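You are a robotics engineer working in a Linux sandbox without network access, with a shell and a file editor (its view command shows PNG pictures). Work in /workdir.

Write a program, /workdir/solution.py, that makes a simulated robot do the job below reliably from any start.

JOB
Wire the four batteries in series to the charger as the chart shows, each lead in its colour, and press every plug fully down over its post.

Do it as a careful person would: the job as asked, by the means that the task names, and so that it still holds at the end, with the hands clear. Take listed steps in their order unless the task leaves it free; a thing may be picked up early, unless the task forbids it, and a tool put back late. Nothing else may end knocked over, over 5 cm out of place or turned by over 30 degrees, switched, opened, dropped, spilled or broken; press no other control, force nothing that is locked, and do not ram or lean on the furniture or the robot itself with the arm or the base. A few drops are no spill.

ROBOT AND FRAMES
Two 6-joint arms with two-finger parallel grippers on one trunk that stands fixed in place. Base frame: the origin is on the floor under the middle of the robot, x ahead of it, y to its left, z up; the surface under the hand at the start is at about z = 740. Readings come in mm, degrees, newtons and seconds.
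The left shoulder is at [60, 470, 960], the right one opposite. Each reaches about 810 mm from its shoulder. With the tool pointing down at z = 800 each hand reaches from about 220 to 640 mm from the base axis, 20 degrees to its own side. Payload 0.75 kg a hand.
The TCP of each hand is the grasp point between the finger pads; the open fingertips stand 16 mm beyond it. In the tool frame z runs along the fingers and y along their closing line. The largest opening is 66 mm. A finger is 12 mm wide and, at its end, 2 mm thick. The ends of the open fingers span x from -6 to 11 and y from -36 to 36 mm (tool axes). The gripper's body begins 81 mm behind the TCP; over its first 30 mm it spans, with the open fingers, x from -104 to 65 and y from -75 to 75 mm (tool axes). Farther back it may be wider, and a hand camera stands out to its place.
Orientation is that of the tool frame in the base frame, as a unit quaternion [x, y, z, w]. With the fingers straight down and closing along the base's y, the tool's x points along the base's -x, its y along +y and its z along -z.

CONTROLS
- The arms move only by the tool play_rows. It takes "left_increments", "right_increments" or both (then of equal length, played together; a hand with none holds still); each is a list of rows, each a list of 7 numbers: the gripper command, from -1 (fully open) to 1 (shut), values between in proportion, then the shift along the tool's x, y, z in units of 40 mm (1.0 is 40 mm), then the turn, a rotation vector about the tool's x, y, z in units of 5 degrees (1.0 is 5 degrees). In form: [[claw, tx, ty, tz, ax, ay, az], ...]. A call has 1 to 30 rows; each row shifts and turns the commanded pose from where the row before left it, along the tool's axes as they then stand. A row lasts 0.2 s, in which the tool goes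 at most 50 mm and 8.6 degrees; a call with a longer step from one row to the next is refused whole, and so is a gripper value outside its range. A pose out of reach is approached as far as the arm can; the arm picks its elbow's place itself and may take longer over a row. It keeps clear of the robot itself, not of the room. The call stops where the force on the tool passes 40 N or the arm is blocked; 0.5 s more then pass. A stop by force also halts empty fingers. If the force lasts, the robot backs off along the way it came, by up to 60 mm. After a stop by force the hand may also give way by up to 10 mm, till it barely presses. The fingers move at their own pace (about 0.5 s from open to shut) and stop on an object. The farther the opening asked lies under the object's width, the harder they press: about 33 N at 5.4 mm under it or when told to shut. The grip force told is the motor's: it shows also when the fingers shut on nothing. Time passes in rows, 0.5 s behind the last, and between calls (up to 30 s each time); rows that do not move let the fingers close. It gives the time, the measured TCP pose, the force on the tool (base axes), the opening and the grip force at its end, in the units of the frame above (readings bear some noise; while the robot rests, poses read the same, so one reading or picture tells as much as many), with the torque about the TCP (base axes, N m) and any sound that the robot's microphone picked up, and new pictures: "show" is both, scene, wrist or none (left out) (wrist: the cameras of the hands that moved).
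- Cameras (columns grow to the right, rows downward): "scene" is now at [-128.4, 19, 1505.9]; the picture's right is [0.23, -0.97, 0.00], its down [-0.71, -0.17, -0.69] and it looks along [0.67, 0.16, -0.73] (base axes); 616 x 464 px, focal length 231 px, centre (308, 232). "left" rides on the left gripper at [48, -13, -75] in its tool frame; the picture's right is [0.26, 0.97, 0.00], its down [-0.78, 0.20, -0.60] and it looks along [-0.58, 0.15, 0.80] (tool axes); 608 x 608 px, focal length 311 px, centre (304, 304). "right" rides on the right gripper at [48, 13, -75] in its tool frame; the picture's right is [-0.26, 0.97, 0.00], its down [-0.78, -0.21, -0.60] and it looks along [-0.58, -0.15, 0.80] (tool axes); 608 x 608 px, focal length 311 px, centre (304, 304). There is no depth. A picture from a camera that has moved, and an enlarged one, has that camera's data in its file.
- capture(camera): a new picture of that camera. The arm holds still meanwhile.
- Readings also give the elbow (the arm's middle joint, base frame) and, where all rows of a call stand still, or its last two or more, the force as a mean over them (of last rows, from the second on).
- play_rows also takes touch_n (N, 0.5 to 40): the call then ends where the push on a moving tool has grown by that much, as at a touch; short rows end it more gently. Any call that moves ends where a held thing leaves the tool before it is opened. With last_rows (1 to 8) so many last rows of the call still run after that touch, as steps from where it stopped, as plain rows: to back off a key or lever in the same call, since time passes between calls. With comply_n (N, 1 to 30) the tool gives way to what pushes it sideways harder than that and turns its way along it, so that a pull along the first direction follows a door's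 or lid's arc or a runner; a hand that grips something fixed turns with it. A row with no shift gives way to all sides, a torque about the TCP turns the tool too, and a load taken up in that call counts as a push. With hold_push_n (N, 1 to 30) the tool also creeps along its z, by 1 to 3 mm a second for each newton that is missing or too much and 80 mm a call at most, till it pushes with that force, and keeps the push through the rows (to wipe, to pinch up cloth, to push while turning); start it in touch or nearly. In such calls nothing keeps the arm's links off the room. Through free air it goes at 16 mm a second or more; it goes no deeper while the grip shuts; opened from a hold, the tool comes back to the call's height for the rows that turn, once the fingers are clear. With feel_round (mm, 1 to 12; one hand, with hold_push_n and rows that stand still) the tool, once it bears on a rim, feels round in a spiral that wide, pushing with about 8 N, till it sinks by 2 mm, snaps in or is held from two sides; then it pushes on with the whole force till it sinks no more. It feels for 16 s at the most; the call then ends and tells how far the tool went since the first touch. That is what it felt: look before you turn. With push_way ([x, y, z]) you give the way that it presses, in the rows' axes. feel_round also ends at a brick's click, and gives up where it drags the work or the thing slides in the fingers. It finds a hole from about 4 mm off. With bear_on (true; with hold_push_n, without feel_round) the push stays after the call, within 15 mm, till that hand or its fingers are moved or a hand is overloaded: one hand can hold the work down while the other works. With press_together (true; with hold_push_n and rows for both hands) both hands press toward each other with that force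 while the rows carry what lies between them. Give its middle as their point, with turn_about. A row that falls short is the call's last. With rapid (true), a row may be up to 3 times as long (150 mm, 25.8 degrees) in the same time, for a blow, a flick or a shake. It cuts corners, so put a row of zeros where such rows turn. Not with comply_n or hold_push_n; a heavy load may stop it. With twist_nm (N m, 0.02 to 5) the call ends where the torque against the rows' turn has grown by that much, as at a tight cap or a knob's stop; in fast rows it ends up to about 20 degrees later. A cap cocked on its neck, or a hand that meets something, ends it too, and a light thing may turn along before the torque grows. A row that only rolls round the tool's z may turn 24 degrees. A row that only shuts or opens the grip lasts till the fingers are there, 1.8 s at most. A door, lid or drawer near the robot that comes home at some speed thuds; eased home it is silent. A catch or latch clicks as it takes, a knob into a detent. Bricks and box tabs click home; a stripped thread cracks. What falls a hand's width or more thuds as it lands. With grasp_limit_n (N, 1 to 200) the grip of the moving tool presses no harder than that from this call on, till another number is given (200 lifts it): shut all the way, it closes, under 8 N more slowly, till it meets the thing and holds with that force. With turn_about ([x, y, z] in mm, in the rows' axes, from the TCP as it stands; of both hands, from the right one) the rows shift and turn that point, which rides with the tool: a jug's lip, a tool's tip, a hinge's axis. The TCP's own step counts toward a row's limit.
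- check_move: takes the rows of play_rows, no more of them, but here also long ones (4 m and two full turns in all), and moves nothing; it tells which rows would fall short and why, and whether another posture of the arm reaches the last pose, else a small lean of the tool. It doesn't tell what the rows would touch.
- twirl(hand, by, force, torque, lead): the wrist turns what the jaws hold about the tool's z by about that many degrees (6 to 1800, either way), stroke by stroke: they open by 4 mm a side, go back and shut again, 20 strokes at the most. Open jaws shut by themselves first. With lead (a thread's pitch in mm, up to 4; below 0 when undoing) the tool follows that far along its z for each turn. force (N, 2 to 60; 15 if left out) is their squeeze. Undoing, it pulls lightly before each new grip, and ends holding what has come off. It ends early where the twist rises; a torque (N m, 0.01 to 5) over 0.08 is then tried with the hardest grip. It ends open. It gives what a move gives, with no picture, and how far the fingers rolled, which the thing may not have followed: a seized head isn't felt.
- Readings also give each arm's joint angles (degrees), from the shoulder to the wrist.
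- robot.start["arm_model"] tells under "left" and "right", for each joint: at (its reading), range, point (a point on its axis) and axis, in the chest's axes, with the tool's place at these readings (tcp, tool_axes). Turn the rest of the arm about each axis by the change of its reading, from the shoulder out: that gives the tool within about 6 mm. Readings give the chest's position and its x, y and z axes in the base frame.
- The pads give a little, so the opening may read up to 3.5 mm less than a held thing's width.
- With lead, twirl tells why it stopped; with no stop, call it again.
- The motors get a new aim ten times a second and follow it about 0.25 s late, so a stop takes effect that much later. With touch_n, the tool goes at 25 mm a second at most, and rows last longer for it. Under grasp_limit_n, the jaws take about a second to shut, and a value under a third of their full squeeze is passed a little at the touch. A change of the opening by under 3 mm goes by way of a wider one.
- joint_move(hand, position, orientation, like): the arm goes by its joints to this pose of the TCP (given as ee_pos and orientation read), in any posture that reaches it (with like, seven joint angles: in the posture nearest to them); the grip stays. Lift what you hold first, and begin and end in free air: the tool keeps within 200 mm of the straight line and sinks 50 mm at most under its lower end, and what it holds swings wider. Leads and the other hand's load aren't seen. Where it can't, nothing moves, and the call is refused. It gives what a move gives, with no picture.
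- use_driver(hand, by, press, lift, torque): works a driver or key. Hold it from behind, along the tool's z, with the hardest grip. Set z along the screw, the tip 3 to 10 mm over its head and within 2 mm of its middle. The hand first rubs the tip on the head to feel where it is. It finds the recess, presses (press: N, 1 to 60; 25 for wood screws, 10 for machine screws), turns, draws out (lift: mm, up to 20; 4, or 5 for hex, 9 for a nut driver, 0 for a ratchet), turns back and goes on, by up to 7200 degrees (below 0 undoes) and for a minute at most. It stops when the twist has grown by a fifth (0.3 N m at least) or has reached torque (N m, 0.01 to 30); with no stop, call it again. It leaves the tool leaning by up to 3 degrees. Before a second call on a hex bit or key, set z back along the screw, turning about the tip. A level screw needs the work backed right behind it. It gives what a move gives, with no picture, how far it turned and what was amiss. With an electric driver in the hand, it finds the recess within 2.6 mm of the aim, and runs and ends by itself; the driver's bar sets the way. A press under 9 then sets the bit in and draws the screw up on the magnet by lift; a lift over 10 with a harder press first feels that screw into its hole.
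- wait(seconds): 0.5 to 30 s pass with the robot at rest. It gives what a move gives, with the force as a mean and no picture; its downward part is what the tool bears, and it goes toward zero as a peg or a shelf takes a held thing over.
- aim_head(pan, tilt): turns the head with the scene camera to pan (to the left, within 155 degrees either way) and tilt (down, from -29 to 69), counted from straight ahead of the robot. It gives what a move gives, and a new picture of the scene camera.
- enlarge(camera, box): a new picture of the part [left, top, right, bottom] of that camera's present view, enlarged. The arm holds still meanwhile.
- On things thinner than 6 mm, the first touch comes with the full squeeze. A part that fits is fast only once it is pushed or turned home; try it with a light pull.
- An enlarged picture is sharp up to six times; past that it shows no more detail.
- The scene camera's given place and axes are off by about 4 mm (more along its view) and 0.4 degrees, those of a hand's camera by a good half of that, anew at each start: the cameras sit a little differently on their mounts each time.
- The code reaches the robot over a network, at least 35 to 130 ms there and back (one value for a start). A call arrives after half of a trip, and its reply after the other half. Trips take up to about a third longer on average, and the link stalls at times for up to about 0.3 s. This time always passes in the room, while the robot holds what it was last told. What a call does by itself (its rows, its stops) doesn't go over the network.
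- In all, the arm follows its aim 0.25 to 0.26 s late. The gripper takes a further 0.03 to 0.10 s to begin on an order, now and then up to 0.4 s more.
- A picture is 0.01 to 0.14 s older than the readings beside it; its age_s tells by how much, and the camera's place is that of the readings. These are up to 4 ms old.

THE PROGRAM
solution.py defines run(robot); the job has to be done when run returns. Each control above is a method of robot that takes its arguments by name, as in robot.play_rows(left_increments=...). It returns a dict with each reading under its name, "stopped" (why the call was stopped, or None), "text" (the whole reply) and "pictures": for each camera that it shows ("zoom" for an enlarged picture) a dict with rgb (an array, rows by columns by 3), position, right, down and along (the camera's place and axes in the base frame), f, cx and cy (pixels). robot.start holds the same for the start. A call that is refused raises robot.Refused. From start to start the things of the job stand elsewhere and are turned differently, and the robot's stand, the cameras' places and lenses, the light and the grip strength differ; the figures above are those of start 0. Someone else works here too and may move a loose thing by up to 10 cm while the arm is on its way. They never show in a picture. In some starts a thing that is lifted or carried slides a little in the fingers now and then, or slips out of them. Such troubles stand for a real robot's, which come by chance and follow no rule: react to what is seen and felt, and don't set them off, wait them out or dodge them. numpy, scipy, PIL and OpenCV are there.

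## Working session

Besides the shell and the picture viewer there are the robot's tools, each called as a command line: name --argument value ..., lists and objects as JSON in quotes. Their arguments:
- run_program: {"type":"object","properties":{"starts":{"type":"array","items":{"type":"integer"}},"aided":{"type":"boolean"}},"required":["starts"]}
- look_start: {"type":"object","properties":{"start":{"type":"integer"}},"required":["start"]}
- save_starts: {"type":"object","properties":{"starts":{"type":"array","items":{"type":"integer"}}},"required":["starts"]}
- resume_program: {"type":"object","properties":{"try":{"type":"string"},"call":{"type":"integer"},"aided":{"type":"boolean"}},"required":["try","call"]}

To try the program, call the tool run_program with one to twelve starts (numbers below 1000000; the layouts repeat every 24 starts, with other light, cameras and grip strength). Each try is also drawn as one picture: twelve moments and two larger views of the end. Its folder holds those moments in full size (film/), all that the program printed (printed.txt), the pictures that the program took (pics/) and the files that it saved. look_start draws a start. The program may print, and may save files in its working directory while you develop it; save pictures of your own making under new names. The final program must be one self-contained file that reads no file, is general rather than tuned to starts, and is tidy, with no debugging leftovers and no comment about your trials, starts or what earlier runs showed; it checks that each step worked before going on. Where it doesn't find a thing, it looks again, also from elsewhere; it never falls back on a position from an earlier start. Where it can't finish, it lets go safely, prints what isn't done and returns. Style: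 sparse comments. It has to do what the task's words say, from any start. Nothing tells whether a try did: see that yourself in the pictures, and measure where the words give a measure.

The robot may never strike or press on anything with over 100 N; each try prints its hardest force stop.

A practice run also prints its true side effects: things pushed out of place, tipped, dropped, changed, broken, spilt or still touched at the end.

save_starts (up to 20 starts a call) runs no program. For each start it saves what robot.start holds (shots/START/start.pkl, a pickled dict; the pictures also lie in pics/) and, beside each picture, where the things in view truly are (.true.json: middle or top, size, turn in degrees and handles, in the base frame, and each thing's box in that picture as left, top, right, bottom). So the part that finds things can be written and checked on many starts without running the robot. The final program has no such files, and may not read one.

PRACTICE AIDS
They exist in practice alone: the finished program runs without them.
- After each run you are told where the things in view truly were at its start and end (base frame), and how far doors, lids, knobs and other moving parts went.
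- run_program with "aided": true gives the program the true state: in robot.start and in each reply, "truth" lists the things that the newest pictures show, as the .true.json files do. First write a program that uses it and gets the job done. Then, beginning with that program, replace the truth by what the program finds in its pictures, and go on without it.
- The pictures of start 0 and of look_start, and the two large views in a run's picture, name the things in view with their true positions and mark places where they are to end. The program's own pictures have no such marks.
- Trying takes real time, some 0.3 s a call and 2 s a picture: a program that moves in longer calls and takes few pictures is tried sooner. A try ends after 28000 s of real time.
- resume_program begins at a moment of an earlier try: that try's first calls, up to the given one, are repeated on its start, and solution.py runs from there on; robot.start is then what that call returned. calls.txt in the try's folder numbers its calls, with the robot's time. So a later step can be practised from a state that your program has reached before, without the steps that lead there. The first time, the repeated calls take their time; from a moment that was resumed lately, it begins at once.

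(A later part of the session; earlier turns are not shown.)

```bash
cd /workdir; cat plan.py
```

```text
# ---------------------------------------------------------------- planning

def side_grip(azimuth, tilt):
    """The fingers' frame in that of a plug which they hold by its sides, and the cost of that grip."""
    R, aside = ori(azimuth, tilt), abs(wrap(2 * azimuth)) / 2
    if aside <= 30:
        height, depth, cost = 3, 7 + 3.5 * ramp(abs(tilt), 25, 40), (aside / 40) ** 2
    else:  # the boot is under a finger, so only the plug's top can be held
        height, depth, cost = 4.3 + 4.7 * abs(R[2, 2]) + 5 * abs(R[2, 0]), 11, 3
    return frame(R, UP * height - depth * R[:, 2]), cost + min(((tilt - 30) / 22) ** 2, 2 + abs(tilt - 30) / 30)


def fine_grips():
    """The grips with which a plug can go onto a post, their costs, and how it leans with each when stood up."""
    found = []
    for azimuth, tilt in product(range(0, 360, 10), range(-50, 66, 5)):
        grip, cost = side_grip(azimuth, tilt)
        lean = np.clip(tilt - np.clip(tilt, -22, 35), -22, 22)
        R = Rot.from_rotvec(lean * grip[:3, 1], degrees=True).as_matrix()
        found.append((grip, cost, frame(R, UP * (1 + abs(lean) / 7))))
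    return map(np.array, zip(*found))


def rough_grips():
    """Grips that only serve to move a plug: those from the sides and below, and those by its two ends."""
    sides = [side_grip(azimuth, tilt)[0] for azimuth, tilt in product(range(0, 360, 15), range(-180, 180, 15))
             if abs(tilt) > 55 and (abs(tilt) <= 105 or abs(wrap(2 * azimuth)) <= 60)]
    ends = [frame(ori(azimuth, 90)) @ turned(roll, (0, 0, -9)) for azimuth in range(0, 360, 10) for roll in (-90, 90)]
    return np.array(sides + ends)


GRIPS, GRIP_COST, LEANS = fine_grips()
ROUGH = rough_grips()
# How a plug may be turned when it is let go on the table, upright or on its side, and the cost of that.
RESTS = [(turned(0, back=rise) @ frame(Rot.from_euler('X', roll, degrees=True).as_matrix()),
          4 * (abs(roll) > 45) + abs(rise) / 20 + abs(roll - round(roll / 90) * 90) / 20)
         for roll, rise in product((0, -20, 20, -90, 90, -70, 70, -115, 115), (0, -20, 20, 45))
         if rise < 45 or abs(roll) > 45]
AROUND = np.arange(-180, 180, 10)
LANDING = 197.0  # this far from a post the free plug of a lead is set down,
LAID = 160.0  # and to about this distance it is drawn
SKEWS = (-45, 45)  # the boot on the post is turned so far from that way, to tip the free plug to a known side
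LYING = ((21, 25), (30, 58), (37, 10), (54, 10), (75, 5))  # how it may then lie: turn of its top, rise of its boot
STOOD = 172.0  # this far from the post it stands upright
HANG = 270.0  # a plug this high above the table has its mate hanging free,
OVERHANG = 50.0  # this far out along the boot
TIPS = np.vstack([P[:4] * (1 - t) + P[4:] * t for P in fingers(OPEN) + fingers(21) for t in (0, 0.3)])
BODY = np.vstack([P[:4] * (1 - t) + P[4:] * t for P in fingers(OPEN) for t in (0.65, 1)] + fingers(OPEN, FINGER_ROOT)
                 + [lattice(-15, 15, -75, 75, -77, -77), lattice(35, 65, -30, 30, -79, -79),
                    lattice(65, 65, -30, 30, -110, -110), lattice(-115, -60, -21, 21, -95, -95),
                    lattice(-115, -115, -21, 21, -135, -135), box(-30, 30, -30, 30, -175, -135)])
JAW = lattice(0, 0, -24, 24, 15, 15, 8)


def yaw(T):
    """Which way a plug's boot would point if it were stood up."""
    return heading(swing(T[:3, 2], UP) @ T[:3, 0])


def placed(poses, P):
    return P @ np.swapaxes(poses[:, :3, :3], 1, 2) + poses[:, None, :3, 3]


def likeness(poses, T):
    """3 for a pose that is turned as T is, 2.7 at about 30 degrees from it."""
    return np.einsum('nij,ij->n', poses[:, :3, :3], T[:3, :3])


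def from_cables(P, plugs):
    """How far, seen from above, each point is from the cables of the plugs."""
    cables = np.vstack([p.cable for p in plugs if p.mate] + [np.full(3, 1e4)])
    return norm((P[..., None, :] - cables)[..., :2]).min(-1)


def landings(anchor, skew, twisted=False):
    """The poses that the free plug may come to rest in, given the plug on the post."""
    side, way = np.sign(-skew if twisted else skew), heading(anchor[:3, 0]) - 0.82 * skew
    if not skew:
        return [turned(way + 180, (*(anchor[:3, 3] + STOOD * toward(way))[:2], TABLE + 15))]
    spot, poses = (*(anchor[:3, 3] + LAID * toward(way))[:2], TABLE + 11), []
    for turn, rise in LYING:
        z, x = toward(way + side * turn), turned(way + side * (turn + 90), back=rise)[:3, 0]
        poses.append(frame(np.column_stack([x, np.cross(z, x), z]), spot))
    return poses


class Plan:
    """One pick and place, to a post or to the table. goal is the plug's pose at the end, landing its mate's place."""

    def __init__(self, cost, arm=None, plug=None, grip=None, goal=None, post=None, landing=None):
        self.cost, self.arm, self.plug, self.grip = cost, arm, plug, grip
        self.goal, self.post, self.landing = goal, post, landing
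        self.caught = False  # whether another lead has to be shaken off

    def route(self, start, held):
        """The hand's way from having lifted the plug to holding it above its goal."""
        if self.landing is not None:
            return self.laying(start, held)
        if self.post:
            return self.circling(start, shifted(self.goal, UP * 70) @ inv(held))
        return self.arm.sweep(start, shifted(self.goal, UP * 30) @ inv(held))

    def laying(self, start, held):
        """Lift the lead till its free plug hangs, set that down and draw it along."""
        arm, plug = self.arm, self.plug
        tail = plug.mate.at if plug.mate else np.array([EDGE + 10, plug.at[1], TABLE])
        back = unit((plug.at - tail) * [1, 1, 0])
        radius = min(norm(plug.at - tail), 205)
        rise = [tail + radius * (back * np.cos(a) + UP * np.sin(a)) for a in np.radians((25, 42, 60, 77))]
        rise = [p for p in rise if p[2] > start[2, 3]] + [np.append((tail + 45 * back)[:2], TABLE + HANG)]
        lift = [arm.within_reach(frame(start[:3, :3], p)) for p in rise]
        boot = toward(yaw(self.goal))
        over = (self.landing - OVERHANG * boot)[:2]
        end = self.goal[:3, 3] + (20 * boot + 40 * UP if self.post else 20 * UP)
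        high, low = (*over, TABLE + HANG), (*over, TABLE + 205)
        way = [*np.linspace(high, low, 6), *np.linspace(low, end, 10)]
        down = [arm.within_reach(frame(self.goal[:3, :3], p) @ inv(held)) for p in way]
        return lift + arm.sweep(lift[-1], down[0]) + down[:1] * 4 + down

    def circling(self, start, end):
        """Take a lead's second plug up and round the first."""
        arm, anchor = self.arm, self.plug.anchor
        out, to = start[:3, 3] - anchor, end[:3, 3] - anchor
        way = unit(out * [1, 1, 0])
        lift = [frame(start[:3, :3], anchor + way * min(s, out @ way) + UP * h) for s, h in ((160, -10), (125, 80))]
        lift = [arm.within_reach(T) for T in lift if T[2, 3] > start[2, 3]] or [start]
        out = lift[-1][:3, 3] - anchor

        def track(t):
            flat = toward(heading(out) + t * wrap(heading(to) - heading(out)))
            return anchor + flat * ((1 - t) * norm(out[:2]) + t * norm(to[:2])) + UP * ((1 - t) * out[2] + t * to[2])

        return lift + arm.sweep(lift[-1], end, track)


def cheapest(plans):
    return min(plans, key=lambda plan: plan.cost, default=Plan(np.inf))


class Planner:
    def __init__(self, arms, rack):
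        self.arms, self.rack = arms, rack
        self.plugs, self.tables = [], {}
        self.laid = {post: [] for post in POSTS}  # the ways in which a lead has already been laid from each post
        self.forgive()

    def forgive(self):
        self.failed, self.stood = [], 0

    def blame(self, arm, grips):
        """What the grips cost for being like one that has failed."""
        return sum(2 * ramp(likeness(grips, plan.grip), 2.7, 3) for plan in self.failed if plan.arm is arm)

    def update(self, plugs):
        self.plugs, self.tables = plugs, {}

    def post(self, name):
        return apply(self.rack, (*POSTS[name], SEAT))

    def posted(self, but=None):
        return [p for p in self.plugs if p.post and p is not but]

    def loose(self, but):
        """The plugs on the table, but for those of one lead."""
        return [p for p in self.plugs if not p.post and p not in (but, but.mate)]

    def room(self, P, plugs=(), blocks=BLOCKS):
        """Distance of points from the table, the rack and the plugs."""
        Q = apply(inv(self.rack), P).astype(np.float32)
        d = np.full(Q.shape[:-1], np.inf)
        for block in blocks.astype(np.float32):
            d = np.minimum(d, norm(np.maximum(np.maximum(block[::2] - Q, Q - block[1::2]), 0)))
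        for plug in plugs:
            for ball in plug.balls():
                d = np.minimum(d, norm(P - ball[:3]) - ball[3])
        return d

    def nearness(self, hands, plugs, blocks=BLOCKS):
        cost = np.zeros(len(hands))
        for P, least, enough in ((TIPS, 0.01, 3), (BODY, 4, 18)):
            ok = np.isfinite(cost)
            if ok.any():
                near = [p for p in plugs if norm(hands[ok, :3, 3] - p.at).min() < norm(P).max() + 50]
                d = self.room(placed(hands[ok], P), near, blocks).min(1)
                cost[ok] += np.where(d > least, 4 * ramp(d, enough, least) ** 2, np.inf)
        return cost

    def risk(self, arm, hands, plugs):
        """Cost of hand poses: it grows near joint limits and near things."""
        margin = arm.margin(hands)
        cost = np.where(margin > 0, 3 * ramp(margin, 14, 0) ** 2 + 4 * ramp(margin, 4, 0), np.inf)
        cost[margin > 0] += self.nearness(hands[margin > 0], plugs)
        return cost

    def access(self, arm, hands, plugs):
        """The same for poses that are reached and left along the fingers."""
        cost = np.where(hands[:, 2, 2] < -0.4, 0, np.inf)
        for height in (0, 25, 48, 70):
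            ok = np.isfinite(cost)
            if not ok.any():
                break
            T = hovering(hands[ok], height)
            if height:
                free = self.room(placed(T, BODY), plugs).min(1) > 5
                if height < 70:
                    free &= np.minimum(arm.margin(T), arm.margin(frame(p=UP * 0.73 * height) @ hands[ok])) > 0
                cost[ok] += np.where(free, 0, np.inf)
            else:
                cost[ok] = self.risk(arm, T, plugs)
        return cost

    def crowding(self, hands, others):
        """Cost of hand poses near loose plugs, or with the cable of one between the fingers."""
        cost = self.nearness(hands, others, BLOCKS[:0])
        if len(hands):
            jaws = placed(hands, JAW)
            cost += 10 * ramp(from_cables(jaws, others).min(1), 16, 8) * ramp(jaws[..., 2].min(1) - TABLE, 22, 14)
        return cost

    def grasp(self, arm, hands, plugs, cable=None):
        """Cost of taking hold at these hand poses, where a cable may arch overhead."""
        cost = self.access(arm, hands, plugs)
        ok = np.isfinite(cost)
        if cable is not None and ok.any():
            P = (cable[2::3] - hands[ok, None, :3, 3]) @ hands[ok, :3, :3]
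            cost[ok] += 4 * ramp(norm(P[:, :, None] - BODY).min((1, 2)), 22, 10)
        return cost

    def take(self, arm, plug, grips=GRIPS, costs=GRIP_COST):
        """Cost of each grip on a plug where it is; the one that the hand is ready for comes cheaper."""
        hands, mate, others = plug.pose @ grips, plug.mate, self.loose(plug)
        cable = None if plug.anchor is None else arch(plug.pose, mate.pose)
        cost = costs + self.grasp(arm, hands, self.posted(plug) + [mate] * bool(mate), cable) + self.blame(arm, grips)
        ok = np.isfinite(cost)
        cost[ok] += self.crowding(hands[ok], others)
        if mate and not mate.post:  # as it tips over, the trailing plug can hook a cable at its foot
            cost += 7 * ramp(from_cables(mate.at, others), 26, 18)
        if norm(arm.hand[:3, 3] - plug.at) < 110:
            cost -= 0.8 * ramp(likeness(hands, arm.hand), 2.5, 3)
        return cost

    def put(self, arm, post, after=None):
        """Cost of holding a plug on a post, by the way its boot points and by grip, and the wrist's winding.

        after is a post that will have its plug by then.
        """
        if (arm, post, after) not in self.tables:
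            hands = np.array([turned(a, self.post(post)) for a in AROUND])[:, None] @ GRIPS[None]
            cost = self.risk(arm, hands, [p for p in self.posted() if p.post not in (post, after)])
            if after:
                ok, coming = np.isfinite(cost), Plug(None, turned(180, self.post(after)))
                cost[ok] += np.maximum(self.nearness(hands[ok], [coming], BLOCKS[:0]) - 2.5, 0)
            cost[arm.margin(frame(p=UP * 70) @ hands) < 0] = np.inf
            hiding = GRIPS[:, 2, 0]  # how far the fingers come between the camera and the post
            cost += 6 * ramp(hiding, -0.2, 0.2) + np.where(hiding > 0.2, np.inf, 0)
            ok = np.isfinite(cost)
            cameras = (hands[ok] @ inv(arm.tips) @ arm.camera)[:, None, :3, :]
            rays = apply(self.rack, lattice(-55, 55, -176, 176, TOP, TOP)) - UP * 25 - cameras[..., 3]
            in_view = np.sum(unit(rays) * cameras[..., 2], -1) > 0.72
            cost[ok] += 5 * ramp(np.sum(in_view * ramp(norm(rays), 330, 150), -1), 14, 2)
            self.tables[arm, post, after] = cost, arm.winding(hands)
        return self.tables[arm, post, after]

    def closing(self, arm, pose, anchor, post, after=None):
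        """Cost of bringing a lead's second plug from pose to a post, the first being home at anchor."""
        cost, winding = self.put(arm, post, after)
        now, then = heading(anchor[:3, 3] - pose[:3, 3]), heading(anchor[:3, 3] - self.post(post))
        bow = wrap(AROUND - then)
        natural = wrap(then - now) + bow - wrap(yaw(pose) - now)
        best_bow = np.clip(-wrap(yaw(anchor) - then - 180), -55, 55)
        # The wrist has to turn the way that does not wind the cable up.
        unwound = abs(winding - arm.winding(pose @ GRIPS) - natural[:, None]) < 150
        return np.where(unwound, cost + (((bow - best_bow) / 45) ** 2)[:, None], np.inf)

    def second(self, plug, post):
        plans = []
        for arm in self.arms:
            cost = self.take(arm, plug) + self.closing(arm, plug.pose, plug.mate.pose, post)
            a, g = np.unravel_index(cost.argmin(), cost.shape)
            plans.append(Plan(cost[a, g], arm, plug, GRIPS[g], turned(AROUND[a], self.post(post)), post))
        return cheapest(plans)

    def chances(self, post, other, skew):
        """The best hand poses for taking a free plug on to the other post, and their cost.

        They are given for each way that the boot on the first post may point, and each of its landings.
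        """
        if (post, other, skew) not in self.tables:
            arms = [arm for arm in self.arms if self.put(arm, other, post)[0].min() < 12]
            table = self.tables[post, other, skew] = {}
            # A lead that keeps landing badly may have a twist in it, which tips its plug the other way.
            twisted = len(self.laid[post]) in (2, 4, 6, 8)
            for i, boot in enumerate(AROUND):
                anchor = turned(boot, self.post(post))
                poses = landings(anchor, skew, twisted)
                spot = poses[0][:3, 3]
                if arms and self.room(spot + UP * 70, (), BLOCKS[:5]) > 48 and spot[0] < self.rack[0, 3]:
                    plugs = [p for p in self.posted() if p.post != post] + [Plug(None, anchor)]
                    costs = [[self.grasp(arm, pose @ GRIPS, plugs, arch(pose, anchor))
                              + self.closing(arm, pose, anchor, other, post).min(0) for arm in arms] for pose in poses]
                    costs = GRIP_COST + np.min(costs, 1)
                    best = costs.argsort(1)[:, :20]
                    table[i] = np.array(poses)[:, None] @ GRIPS[best], np.take_along_axis(costs, best, 1)
        return self.tables[post, other, skew]

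    def outlook(self, post, other, skew, others):
        """For each way that a first plug's boot may point, the likely cost of the second among other loose plugs."""
        expected = np.full(len(AROUND), np.inf)
        for i, (hands, costs) in self.chances(post, other, skew).items():
            ok, costs = costs < 16, np.minimum(costs, 16)
            costs[ok] += self.crowding(hands[ok], others)
            expected[i] = np.minimum(costs.min(1), 16).mean()
        beside = np.minimum(expected, 14)
        return (4 * expected + np.roll(beside, 1) + np.roll(beside, -1)) / 6

    def clutter(self, P, others):
        """Cost of laying a lead along the points P among other loose plugs."""
        cost = 0.0
        if others:
            cost += 8 * ramp(min(norm((P - p.at)[:, :2]).min() for p in others), 65, 25) ** 2
            cost += 2.5 * ramp(from_cables(P, others).min(), 28, 10)
        return cost + 20 * ramp(P[:, 0].min() - EDGE, 45, 10)

    def first(self, plug, post, other):
        """Bring a lead's first plug to a post, and lay the second where it can be taken next."""
        here, others, plans = self.post(post), self.loose(plug), []
        takes = [self.take(arm, plug) for arm in self.arms]
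        for skew in SKEWS:
            draws = [here + np.outer((LAID, LANDING), toward(boot - skew)) for boot in AROUND]
            laying = self.outlook(post, other, skew, others) + [self.clutter(P, others) for P in draws]
            for azimuth in self.laid[post]:
                laying += 4 * ramp(abs(wrap(AROUND - skew - azimuth)), 25, 5)
            for arm, take in zip(self.arms, takes):
                if (arm, post, skew) not in self.tables:
                    high = np.array([turned(boot, P[1] - OVERHANG * toward(boot) + UP * (HANG - SEAT))
                                     for boot, P in zip(AROUND, draws)])
                    self.tables[arm, post, skew] = 4 * ramp(arm.margin(high[:, None] @ GRIPS[None]), 2, -12)
                cost = take + self.put(arm, post)[0] + self.tables[arm, post, skew] + laying[:, None]
                a, g = np.unravel_index(cost.argmin(), cost.shape)
                plans.append(Plan(cost[a, g], arm, plug, GRIPS[g], turned(AROUND[a], here), post, draws[a][1]))
        return cheapest(plans)

    def stand(self, plug, other):
        """Stand a lead's free plug upright, where it can be taken on to the other post."""
        anchor, others, plans = plug.mate, self.loose(plug), []
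        outlooks = self.outlook(anchor.post, other, 0, others)
        for arm in self.arms:
            take = self.take(arm, plug)
            g = np.nonzero(take < 14)[0]
            for a, outlook in zip(AROUND, outlooks):
                astray = abs(wrap(a - yaw(anchor.pose)))
                if not len(g) or astray > 45 or outlook > 12:
                    continue
                (upright,) = landings(turned(a, anchor.at), 0)
                there = outlook + self.clutter(upright[None, :3, 3], others) + (astray / 25) ** 2 + 3 * self.stood
                for twist in (-20, 0, 20):
                    goals = upright @ turned(twist) @ LEANS[g]
                    hands = goals @ GRIPS[g]
                    turn = abs(arm.joints(hands) - arm.joints(plug.pose @ GRIPS[g])).max(1)
                    cost = take[g] + there + self.access(arm, hands, self.posted() + others)
                    cost += 20 * ramp(turn, 110, 190) + abs(twist) / 20
                    plans.append(Plan(cost.min(), arm, plug, GRIPS[g[cost.argmin()]], goals[cost.argmin()]))
        return cheapest(plans)

    def again(self, plug, turning):
        """Press a plug on a post once more, or put it on afresh, turning its boot toward the lead's other end."""
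        now = abs(wrap(AROUND - yaw(plug.pose))).argmin()
        astray = abs(wrap(AROUND - heading(self.post(OTHER_END[plug.post]) - plug.at)))[:, None]
        plans = []
        for arm in self.arms:
            cost, winding = self.put(arm, plug.post)
            cost = GRIP_COST + self.blame(arm, GRIPS) + cost[now] + cost + astray / 10
            cost[abs(winding - winding[now]) > (55 if turning else 5)] = np.inf
            a, g = np.unravel_index(cost.argmin(), cost.shape)
            plans.append(Plan(cost[a, g], arm, plug, GRIPS[g], plug.pose @ turned(AROUND[a] - AROUND[now]), plug.post))
        return cheapest(plans)

    def aside(self, plug, near):
        """Lay a lead out afresh on a free part of the table near a given point, best with its plugs upright."""
        spots, others = [], self.loose(plug)
        for x, y, a in product(range(345, 446, 25), range(-450, 451, 50), (-110, -90, -70, 70, 90, 110)):
            line = np.array([x, y, TABLE + 15]) + np.outer(np.linspace(0, SPAN, 12), toward(a))
            cost = norm((line.mean(0) - near)[:2]) / 100 + 2 * self.clutter(line, others)
            cost += 10 * ramp(self.room(line + UP * 60, (), BLOCKS[:5]).min(), 80, 40)
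            spots.append((cost + abs(wrap(a - yaw(plug.pose))) / 180, turned(a, line[0])))
        spots = sorted(spots, key=lambda spot: spot[0])[:30]
        grips, costs = np.vstack([GRIPS, ROUGH]), np.append(GRIP_COST, np.full(len(ROUGH), 7))
        plans = []
        for arm in self.arms:
            take = self.take(arm, plug, grips, costs)
            g = take.argsort()[:60]
            for (cost, spot), (rest, unrest) in product(spots, RESTS) if take.min() < np.inf else ():
                goal = spot @ rest
                goal[2, 3] = resting_height(goal) + 1
                hands = goal @ grips[g]
                high = frame(p=spot[:3, 0] * (SPAN - 10) + UP * HANG) @ hands
                cost += unrest + 6 * (goal[0, 2] > 0.7)  # a plug whose top faces the rack is hard to take again
                if cost + take.min() < cheapest(plans).cost:
                    cost = cost + take[g] + self.access(arm, hands, self.posted(plug) + others)
                    cost += 4 * ramp(arm.margin(high), 2, -12)
                    landing = apply(spot, (SPAN + 40, 0, 0))
                    plans.append(Plan(cost.min(), arm, plug, grips[g[cost.argmin()]], goal, None, landing))
        return cheapest(plans)

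    def passable(self, plan):
        """Whether the arm can go the whole way without the hand touching the rack or its plugs."""
        start = shifted(plan.plug.pose @ plan.grip, UP * 35)
        path = straight(start, plan.route(start, inv(plan.grip)), 40)
        posted = self.posted(plan.plug)
        log('   route room %.0f' % self.room(placed(path, BODY), posted).min(), 'n', len(path))
        return plan.arm.can_follow(path) and self.room(placed(path, BODY), posted).min() > 2

    def adapt(self, plan):
        """Turn the goal about its post a little, if the way that the plug has come to be held calls for it."""
        turns = np.arange(-48, 49, 8)
        goals = np.array([plan.goal @ turned(a) for a in turns])
        hands = goals @ inv(plan.arm.held)
        cost = self.risk(plan.arm, hands, self.posted(plan.plug)) + abs(turns) / 10 + 6 * ramp(abs(turns), 24, 48)
        cost += 10 * ramp(plan.arm.margin(frame(p=UP * 60) @ hands), 1, -4)
        log('   adapt', turns[cost.argmin()], '%.1f' % cost.min())
        if cost.min() == np.inf:
            raise Retry(f'the {plan.plug.colour} plug cannot go onto {plan.post} the way it is held')
        plan.goal, plan.grip = goals[cost.argmin()], inv(plan.arm.held)
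```

```bash
cd /workdir; cat job.py
```

```text
# ---------------------------------------------------------------- the job

MOST_STEPS = 32
FLUSH = -1.2  # the height that the head's camera gives for a plug that is home


class Job:
    def __init__(self, robot):
        self.robot = robot
        self.arms = [Arm(robot, 'left'), Arm(robot, 'right')]
        self.home = {}  # post -> the plug on it
        self.plugs = []
        self.shaken = 0
        self.head = self.levelled = self.rack = self.bench = self.planner = self.plan = None

    def undone(self):
        return [post for _, *posts in CHART for post in posts if not (post in self.home and self.home[post].firm)]

    def next_link(self):
        """The colour and posts of the first lead that is not yet in place, and its plug that is, if any."""
        for colour, *posts in CHART:
            plugs = [self.home[post] for post in posts if post in self.home]
            if len(plugs) < 2:
                return colour, posts, plugs[0] if plugs else None

    # ------------------------------------------------------------ looking

    def overview(self):
        """The bench from the head, joined from three enlarged pictures."""
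        head = self.head
        far, near = head.project(np.array([[660, 0, TABLE + 140], [250, 0, TABLE]]))
        top, bottom = int(far[1]), int(near[1])
        width = min(int(np.ceil((bottom - top) * head.w / head.h)), head.w // 3)
        lefts = (head.w - 3 * width) // 2 + width * np.arange(3)
        tiles = [self.robot.enlarge(camera='scene', box=[int(x), top, int(x + width), bottom])['pictures']['zoom']
                 for x in lefts]
        return View({**tiles[0], 'rgb': np.hstack([tile['rgb'] for tile in tiles])})

    def prepare(self):
        """Find the rack, and learn from it where the head's camera and the hands truly are."""
        for pan, tilt in ((0, 50), (0, 44), (10, 54), (-10, 54)):
            self.head = View(self.robot.aim_head(pan=pan, tilt=tilt)['pictures']['scene'])
            view = self.overview()
            seen = find_rack(view)
            if seen is not None:
                break
        else:
            raise Retry('the batteries are not in sight')
        self.rack = turned(heading(seen[:3, 0]), view.on_plane(view.project(seen[:3, 3]), TABLE))
        self.levelled = self.rack @ inv(seen) @ view.T
        for arm in self.arms:
            arm.find_rack(arm.first_view, self.rack, 45)
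        self.planner = Planner(self.arms, self.rack)
        return view

    def survey(self):
        """With the hands out of the way, see that no plug has risen from its post and where the others lie."""
        for arm in self.arms:
            arm.park()
        view = self.bench = self.overview() if self.planner else self.prepare()
        view.T = self.levelled
        heights = {post: standing_proud(view, plug) for post, plug in self.home.items()}
        self.home = {post: plug for post, plug in self.home.items() if heights[post] is not None}
        usual = np.median([heights[post] for post in self.home] + [FLUSH] * 2)
        for post, plug in self.home.items():
            plug.firm &= heights[post] < usual + 0.85 * np.clip(plug.presses - 2, 1, 4)
            plug.mate = None
        open_ends = [self.home[a] if a in self.home else self.home[b] for _, a, b in CHART
                     if (a in self.home) != (b in self.home)]
        loose = []
        for colour in ('red', 'yellow', 'black'):
            missing = sum(post not in self.home for c, *posts in CHART if c == colour for post in posts)
            if missing:
                loose += loose_plugs(view, self.rack, colour, missing)
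        for plug in loose:
            before = (p for p in self.plugs if p.colour == plug.colour and norm(p.at - plug.at) < 12)
            plug.lead = next((p.lead for p in before), None)
        pair_up(view, loose + open_ends)
        self.plugs = list(self.home.values()) + loose
        self.planner.update(self.plugs)
        log('survey', *('%s%s%.2f/%.0f%s' % (p.colour[0], p.at[:2].round().astype(int), p.share, angle(p.pose[:3, 2], UP), '~%.1f' % p.link if p.mate else '?') for p in loose))
        for p in loose:  #dev
            if p.mate and p.mate.post: log('  FREE', p.mate.post, 'D %.0f az %.0f' % (norm((p.at - p.mate.at)[:2]), heading(p.at - p.mate.at)), desc(p.pose), 'top rel %.0f' % wrap(heading(p.pose[:3, 2]) - heading(p.at - p.anchor)), 'share %.2f link %.2f' % (p.share, p.link))

    def search(self):
        """If the head does not see the plug that is needed next, look for it with the hands' cameras."""
        colour, _, anchor = self.next_link()
        for arm in self.arms:
            if anchor.mate if anchor else any(p.colour == colour and not p.post for p in self.plugs):
                return
            arm.travel(arm.lookout, look=True)
            view = arm.look()
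            arm.find_rack(view, self.rack, 45)
            arm.park()
            found = [plug for plug in loose_plugs(view, self.rack, colour, 6)
                     if all(norm(plug.at - p.at) > 30 for p in self.plugs)][:1]
            log('  search', arm.side, *(desc(p.pose) for p in found))
            if anchor:
                pair_up(view, found + [anchor])
            self.plugs += found

    def inspect(self, arm, plug):
        """Look at a plug from above it, and settle which way it lies."""
        view = arm.look()
        if plug.post:
            return self.bearings(arm, view, plug.post, 45)
        scale = view.scale(plug.at)
        view.dull(scale)
        expected = view.project(plug.at)
        allowed = cv2.circle(np.zeros_like(view.hidden), tuple(map(int, expected)), int(45 * scale), 1, -1)
        spots = blobs(view, plug.colour, 11 * scale, allowed)
        if not spots:
            raise Retry(f'the {plug.colour} plug is no longer where it was')
        spot = min(spots, key=lambda uv: norm(uv - expected))
        centre = view.eye + view.ray(spot) * norm(plug.at - view.eye)
        plug.sights = plug.sights[:1] + plug.sights[1:][-1:] + [(view, centre)]
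        poses, share = fit_plug(*zip(*plug.sights), plug.colour, plug.anchor)
        log('  inspect %.2f' % share, desc(poses[-1]), 'off', poses[-1][:3, 3] - plug.at)
        if share < 0.35 or norm(poses[-1][:3, 3] - plug.at) > 28:
            raise Retry(f'the {plug.colour} plug is no longer where it was')
        plug.pose[:3, :3] = poses[-1][:3, :3]
        plug.pose[2, 3] = resting_height(plug.pose)
        arm.shift(plug.at - poses[-1][:3, 3])

    def bearings(self, arm, view, post, span):
        view.hidden |= view.mask(*(apply(p.pose, PLUG) for p in self.home.values()), grow=2)
        if not any(arm.find_rack(view, self.rack, s, (*POSTS[post], TOP)) for s in (span, 60)):
            raise Retry('the rack is not in sight')

    def see_held(self, arm, view, colour):
        """Follow the plug in the fingers, where it may have slid or turned."""
        def fitted(expected, start, slack):
            (pose,), ((hits, n),) = fit([view], parts, [expected], slack, (12, 8, 5, 3, 2, 2),
                                        starts=[start], joined=True)
            return hits / (n + 1e-9), pose

        parts, last = plug_parts(colour), arm.hand @ arm.held
        share, seen = fitted(last, last, (2, 5))
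        enough = np.clip(share + 0.2, 0.45, 0.62)
        if share < enough:
            far = share < 0.42
            turns = product(range(-60, 61, 20), (0, -40, 40)) if far else product(range(-30, 31, 15), (0,))
            poses = [arm.hand @ turned(0, back=a) @ arm.held @ turned(b) for a, b in turns]
            share, seen = max((fitted(T if far else last, align(view, parts, T, 40), (5, 15)) for T in poses),
                              key=lambda found: found[0] - gap(found[1], last)[1] / 800)
        held = inv(arm.hand) @ seen  #dev
        log('  held', held[:3, 3], held[:3, 2] * 57.3, '%.2f' % share, 'TURNED %.0f' % gap(held, arm.held)[1] if share >= enough and gap(held, arm.held)[1] > 15 else '')
        if share >= enough:
            arm.held = inv(arm.hand) @ seen
        view.hidden |= view.mask(*(apply(arm.hand @ arm.held, P) for P in (PLUG, BOOT)), grow=2)

    def sight(self, plan, span=0):
        """The held plug in the frame of its seat, as the hand's camera sees the two."""
        arm = plan.arm
        view = arm.look()
        self.see_held(arm, view, plan.plug.colour)
        self.bearings(arm, view, plan.post, span)
        D = inv(frame(p=plan.goal[:3, 3])) @ arm.hand @ arm.held  #dev
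        log('  foot', apply(D, (0, 0, -15)) + [0, 0, 15], 'lean', D[:2, 2] * 57.3, 'F', arm.force)
        return inv(frame(p=plan.goal[:3, 3])) @ arm.hand @ arm.held

    # ------------------------------------------------------------ choosing

    def above(self, plug):
        """The loose leads that lie on this plug's lead."""
        return [p for p in self.plugs if p.mate and not p.post and not p.mate.post and p not in (plug, plug.mate)
                and lies_under(self.bench, plug, p)]

    def close_link(self, anchor, other):
        """Bring the free plug to the other post; failing that, stand it up or lay the whole lead anew."""
        planner = self.planner
        if anchor.mate:
            plan = planner.second(anchor.mate, other)
            if plan.cost > 11:
                stand = planner.stand(anchor.mate, other)
                log('  second %.1f stand %.1f' % (plan.cost, stand.cost))
                if stand.cost < min(plan.cost + 2, 20):
                    return stand
            if plan.cost < max(17, 14 + 3 * len(planner.laid[anchor.post])):
                return plan
        return planner.first(anchor, anchor.post, other)

    def open_link(self, colour, posts):
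        """Bring a lead's first plug to a post; failing that, lay that lead or one lying on it elsewhere."""
        planner = self.planner
        ends = [p for p in self.plugs if p.colour == colour and not p.post]
        free = [p for p in ends if p.mate and not self.above(p)]
        orders = [(a, b) for a, b in (posts, posts[::-1]) if POSTS[a][0] <= 0]
        # A plug whose mate is not seen goes first, for that may lie on the batteries.
        for group in ([p for p in ends if not p.mate], free):
            plans = [planner.first(p, *order) for p in group for order in orders]
            for plan in plans:
                plan.cost += 3 * (plan.post != posts[0])
                if colour == 'yellow' and plan.plug.mate:  # leads are used up from the right, as the posts are
                    plan.cost += (plan.plug.at[1] + plan.plug.mate.at[1]) / 300
            plan = cheapest(plans)
            if plan.cost > 24:
                plan = cheapest(planner.aside(p, planner.post(posts[0]) * [0.72, 0.7, 1]) for p in group)
            if plan.cost < np.inf:
                return plan
        return cheapest(planner.aside(p, (p.at + p.mate.at) / 2) for end in ends if end.mate for p in self.above(end))

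    def untangle(self, wanted):
        """A plan to part two leads if a plug of the one is caught on the cable of the other, else the one wanted."""
        loose = [p for p in self.plugs if p.mate and not p.post and not p.mate.post]
        caught = [(a, b) for a, b in product(loose, loose) if b not in (a, a.mate) and from_cables(a.at, [b]) < 11.5]
        if not caught or self.shaken >= 3:
            return wanted
        plug, other = min(caught, key=lambda pair: from_cables(pair[0].at, pair[1:]))
        both = plug, plug.mate, other, other.mate
        spot = other.cable[norm((other.cable - plug.at)[:, :2]).argmin()]
        # The cable springs away as it comes free, so it is the one to hold if that would be off the table.
        falls = spot[0] < plug.at[0] - 4 and min(other.at[0], other.mate.at[0]) < EDGE + 70
        ends = both[2:] if falls and not lies_under(self.bench, other, plug) else both[:1]
        on_top = [p for p in self.above(ends[0]) if p not in both]
        log('  CAUGHT', plug.colour, plug.at, other.colour, (spot - plug.at)[:2], len(on_top))
        if on_top and wanted.plug not in both:
            return wanted
        plan = cheapest(self.planner.aside(p, (p.at + p.mate.at) / 2) for p in on_top or ends)
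        plan.caught = not on_top
        return plan if plan.cost < np.inf else wanted

    def miswired(self):
        """The later plug of a link, if the cable from one of its posts turns out to end in a loose plug."""
        for colour, *posts in CHART:
            if all(post in self.home for post in posts):
                for plug, post in product((p for p in self.plugs if p.colour == colour and not p.post), posts):
                    if trace(self.bench, colour, self.home[post].pose, plug.pose)[1] > max(0.85, plug.link + 0.15):
                        return self.home[posts[1]]

    def choose(self):
        for plug in self.home.values():
            if not plug.firm:
                return self.planner.again(plug, plug.stubborn and OTHER_END[plug.post] in self.home)
        colour, posts, anchor = self.next_link()
        stray = self.miswired()
        for _ in range(5):
            if stray:
                plan = self.planner.aside(stray, stray.at * [0.65, 1, 1])
            elif anchor:
                plan = self.close_link(anchor, posts[posts[0] == anchor.post])
            else:
                plan = self.untangle(self.open_link(colour, posts))
            if plan.cost == np.inf:
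                break
            if self.planner.passable(plan):
                return plan
            log('  IMPASSABLE', plan.arm.side, plan.post, '%.1f' % plan.cost)
            self.planner.failed.append(plan)
        raise Retry(f'no way to take a {colour} lead')

    # ------------------------------------------------------------ handling

    def approach(self):
        """Go above the next plug and look, till the look bears the plan out."""
        plan = self.choose()
        for _ in range(5):
            self.plan, arm, plug = plan, plan.arm, plan.plug
            log('PLAN', arm.side, plug.colour, desc(plug.pose), '->', plan.post or plan.goal[:3, 3], 'boot %.0f' % yaw(plan.goal), '' if plan.landing is None else 'lay %.0f' % heading(plan.landing - plan.goal[:3, 3]), 'cost %.1f' % plan.cost, 'grip az %.0f tilt %.0f' % (heading(-plan.grip[:3, 0]), np.degrees(np.arcsin(-plan.grip[2, 0]))), arm.joints(plug.pose @ plan.grip).round())
            for other in self.arms:
                if other is not arm:
                    other.park()
            arm.claw = OPEN_CLAW
            arm.travel(arm.within_reach(hovering(plug.pose @ plan.grip, 70)), look=True)
            before = plug.pose.copy()
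            self.inspect(arm, plug)
            if gap(before, plug.pose)[1] > 5:
                plan = self.choose()
            if plan.arm is arm and plan.plug is plug and gap(arm.hand, plug.pose @ plan.grip)[1] < 22:
                return plan
        raise Retry(f'no good view of the {plug.colour} plug')

    def pick(self, plan):
        arm, plug = plan.arm, plan.plug
        parts = plug_parts(plug.colour)
        clear = 0
        for height in (28, 0, 0, 0, 0):
            goal = hovering(plug.pose @ plan.grip, height)
            if arm.force[2] > 14 and gap(arm.hand, goal)[0] < 15:  # fingertips that rest on the table do not slide
                clear += 1.5
                arm.move(shifted(goal, UP * 10), step=5)
            arm.move(shifted(goal, UP * clear), step=10, look=True)
            view = arm.look()
            if plug.post:
                self.bearings(arm, view, plug.post, 20)
            else:
                view.dull(view.scale(plug.at))
                (seen,), ((hits, n),) = fit([view], parts, [plug.pose], (6, 3), (14, 10, 8, 5, 3, 2, 2),
                                            starts=[align(view, parts, plug.pose, 25)], joined=True)
                if hits < 0.35 * n:
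                    raise Retry(f'lost sight of the {plug.colour} plug')
                arm.shift(plug.at - seen[:3, 3])
                plug.pose[:3, :3] = seen[:3, :3]
            miss = (inv(shifted(plug.pose @ plan.grip, UP * clear)) @ arm.hand)[:3, 3]
            log('  near', height, plug.post or '%.0f/%.0f' % (hits, n), desc(plug.pose), 'miss', miss, 'F', arm.force, 'CLEAR' if clear else '')
            if not height and norm(miss * [1, 0.5, 1]) < 3:
                break
        arm.grip(1)
        log('  width', arm.width)
        by_ends = abs(plan.grip[2, 1]) > 0.5
        if abs(arm.width - (29 if by_ends else 21)) > 4:
            raise Retry(f'the fingers missed the {plug.colour} plug')
        arm.held = inv(arm.hand) @ plug.pose
        axis = arm.held[:3, 2]
        arm.held[:3, :3] = swing(axis, axis * ([0, 1, 0] if by_ends else [1, 0, 1])) @ arm.held[:3, :3]
        arm.held[1, 3] = 0
        arm.trail, arm.free_lag = [arm.hand], arm.lag.copy()

    def lift(self, plan):
        arm, plug = plan.arm, plan.plug
        if plug.post:
            del self.home[plug.post]
            plug.post, plug.firm = None, False
            arm.move(shifted(arm.hand, UP * 8), step=2, push=-10)
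        arm.move(shifted(arm.hand, UP * 35), step=8, look=True)
        self.see_held(arm, arm.look(), plug.colour)

    def carry(self, plan):
        arm = plan.arm
        if plan.post:
            self.planner.adapt(plan)
        route = plan.route(arm.hand, arm.held)
        for _ in range(2 * plan.caught):
            arm.move(route.pop(0), step=10)
            arm.shake()
        arm.move(*route, step=22, look=bool(plan.post))

    def mount(self, plan):
        """Lower the held plug over the tip of its post."""
        arm = plan.arm

        def lower(height, aim, span=0):
            if arm.margin(plan.goal @ inv(arm.held)) < 0.5 or gap(arm.held, inv(plan.grip))[1] > 12:
                self.planner.adapt(plan)
            arm.move(shifted(plan.goal, (*aim, height)) @ inv(arm.held), step=6, look=True)
            return apply(self.sight(plan, span), (0, 0, -15)) - (*aim, -15)

        with suppress(Retry):  # from this high the rack may be out of view
            self.sight(plan, 45)
        for aim in [(0, 0)] * 3 + [(2.5, 0), (-2.5, 0), (0, 2.5), (0, -2.5)]:
            lower(31, aim, 25)
            lower(24, aim)
            if norm(lower(18.5, aim)[:2]) < 2.5:
                foot = lower(7, aim)
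                if foot[2] < 11.5 and norm(foot[:2]) < 6:
                    return
        raise Retry(f'the {plan.plug.colour} plug does not go onto {plan.post}')

    def insert(self, plan):
        """Push the held plug down its post as far as the fingers' friction allows."""
        arm, plug = plan.arm, plan.plug
        plug.pose, plug.post = turned(yaw(arm.hand @ arm.held), plan.goal[:3, 3]), plan.post
        plug.sights = []
        self.home[plan.post] = plug
        if plan.landing is not None:
            self.planner.laid[plan.post].append(heading(plan.landing - plug.at))
        arm.sink((plug.pose @ inv(arm.held))[:3, :3], arm.held[:3, 3], plug.at, (2, 4, 6, 8, 10), 1.0)
        arm.let_go(NARROW_CLAW)

    def see_posted(self, arm, plug):
        """The pose of a plug on its post, which may lean and stand proud."""
        view = arm.look()
        hidden = view.hidden.copy()
        self.bearings(arm, view, plug.post, 20)
        view.hidden = hidden
        seen = on_post(view, plug)
        if seen is None:
            del self.home[plug.post]
            raise Retry(f'the {plug.colour} plug did not stay on {plug.post}')
        return seen

    def press(self, arm, plug):
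        """Press on top of a plug with shut fingers, and see and feel that it is fully down."""
        R = arm.hand[:3, :3]
        tip = FINGER[0 if R[2, 0] > 0 else 2] * [1, 0, 1]
        top = plug.at + 15 * UP
        plug.presses += 1
        for force in (20, 26, 26):
            for height in (14, 22, 30, 38):
                arm.move(frame(R, top + height * UP - R @ tip), step=10)
                if apply(arm.hand, tip)[2] > top[2] + 8:
                    break
            arm.grip(1, look=True)
            if arm.width > 6:
                arm.let_go()
                continue
            seen = self.see_posted(arm, plug)
            aim = apply(seen, (0, 0, 17))
            if norm(seen[:3, 3] - plug.at) < 3.5:
                aim[:2] = top[:2]
            for _ in range(3):
                arm.move(frame(R, aim - R @ tip), step=4)
                if norm((apply(arm.hand, tip) - aim)[:2]) < 2.5:
                    break
            arm.sink(R, tip, top, (5, 12, force), -5)
            self.bearings(arm, arm.look(), plug.post, 20)
            felt = apply(arm.hand, tip) - top
            log('  press', felt, 'F', arm.force)
            plug.pose = turned(yaw(seen), plug.at)
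            plug.firm = -6 < felt[2] < 2.2 and norm(felt[:2]) < 9
            arm.move(arm.hand)
            if plug.firm:
                break
        arm.move(hovering(arm.hand, 30), step=15)
        if not plug.firm:
            raise Retry(f'the {plug.colour} plug does not go fully down on {plug.post}')
        self.planner.forgive()

    def step(self):
        for arm in self.arms:
            arm.trail = []
        if self.next_link():
            self.search()
        plan = self.plan = self.approach()
        arm, plug = plan.arm, plan.plug
        again = plug.post and not plug.firm
        if again and not plug.stubborn:
            return self.press(arm, plug)
        self.shaken += plan.caught
        self.pick(plan)
        self.lift(plan)
        if not again:
            plug.presses = 0
            self.carry(plan)
        if plan.post:
            checkpoint('mount', self, plan)
            self.mount(plan)
            self.insert(plan)
            self.press(arm, plug)
        else:
            self.planner.stood += 1
            arm.move(shifted(plan.goal, UP * 8) @ inv(arm.held), step=8)
            arm.move(plan.goal @ inv(arm.held), step=4)
            arm.let_go()
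            arm.move(hovering(arm.hand, 40), step=10)

    def recover(self):
        """Put back what is held and get the hands clear, as far as each move allows."""
        plan = self.plan
        if plan:
            self.planner.failed.append(plan)
            # The plug may end on a post, put back or slipped onto it; the next survey tells.
            for pose, post in product([plan.plug.pose] * plan.arm.holding + [plan.goal], POSTS):
                if plan.arm.trail and norm(pose[:3, 3] - self.planner.post(post)) < 5:
                    self.home.setdefault(post, Plug(plan.plug.colour, pose, post))
        for arm in self.arms:
            for action in (arm.put_back, arm.withdraw, arm.resume, arm.park):
                try:
                    action()
                except Exception as trouble:
                    print('While getting clear:', trouble)


def run(robot):
    robot = Counting(robot)  #dev
    job = Job(robot)
    for steps_left in range(MOST_STEPS, -1, -1):
        job.plan = None
        if job.planner: checkpoint('step', job)
        if len(TROUBLES) > MOST_TROUBLES: break  #dev
        try:
            job.survey()
            if not job.undone():
                print('All plugs are down on their posts.')
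                return
            checkpoint('plan', job)
            if steps_left:
                job.step()
        except Exception as trouble:
            print('Starting the step anew:', trouble)
            note(trouble)  #dev
            job.recover()
    print('Not done: no plug is known to be fully down on', ', '.join(job.undone()))
```

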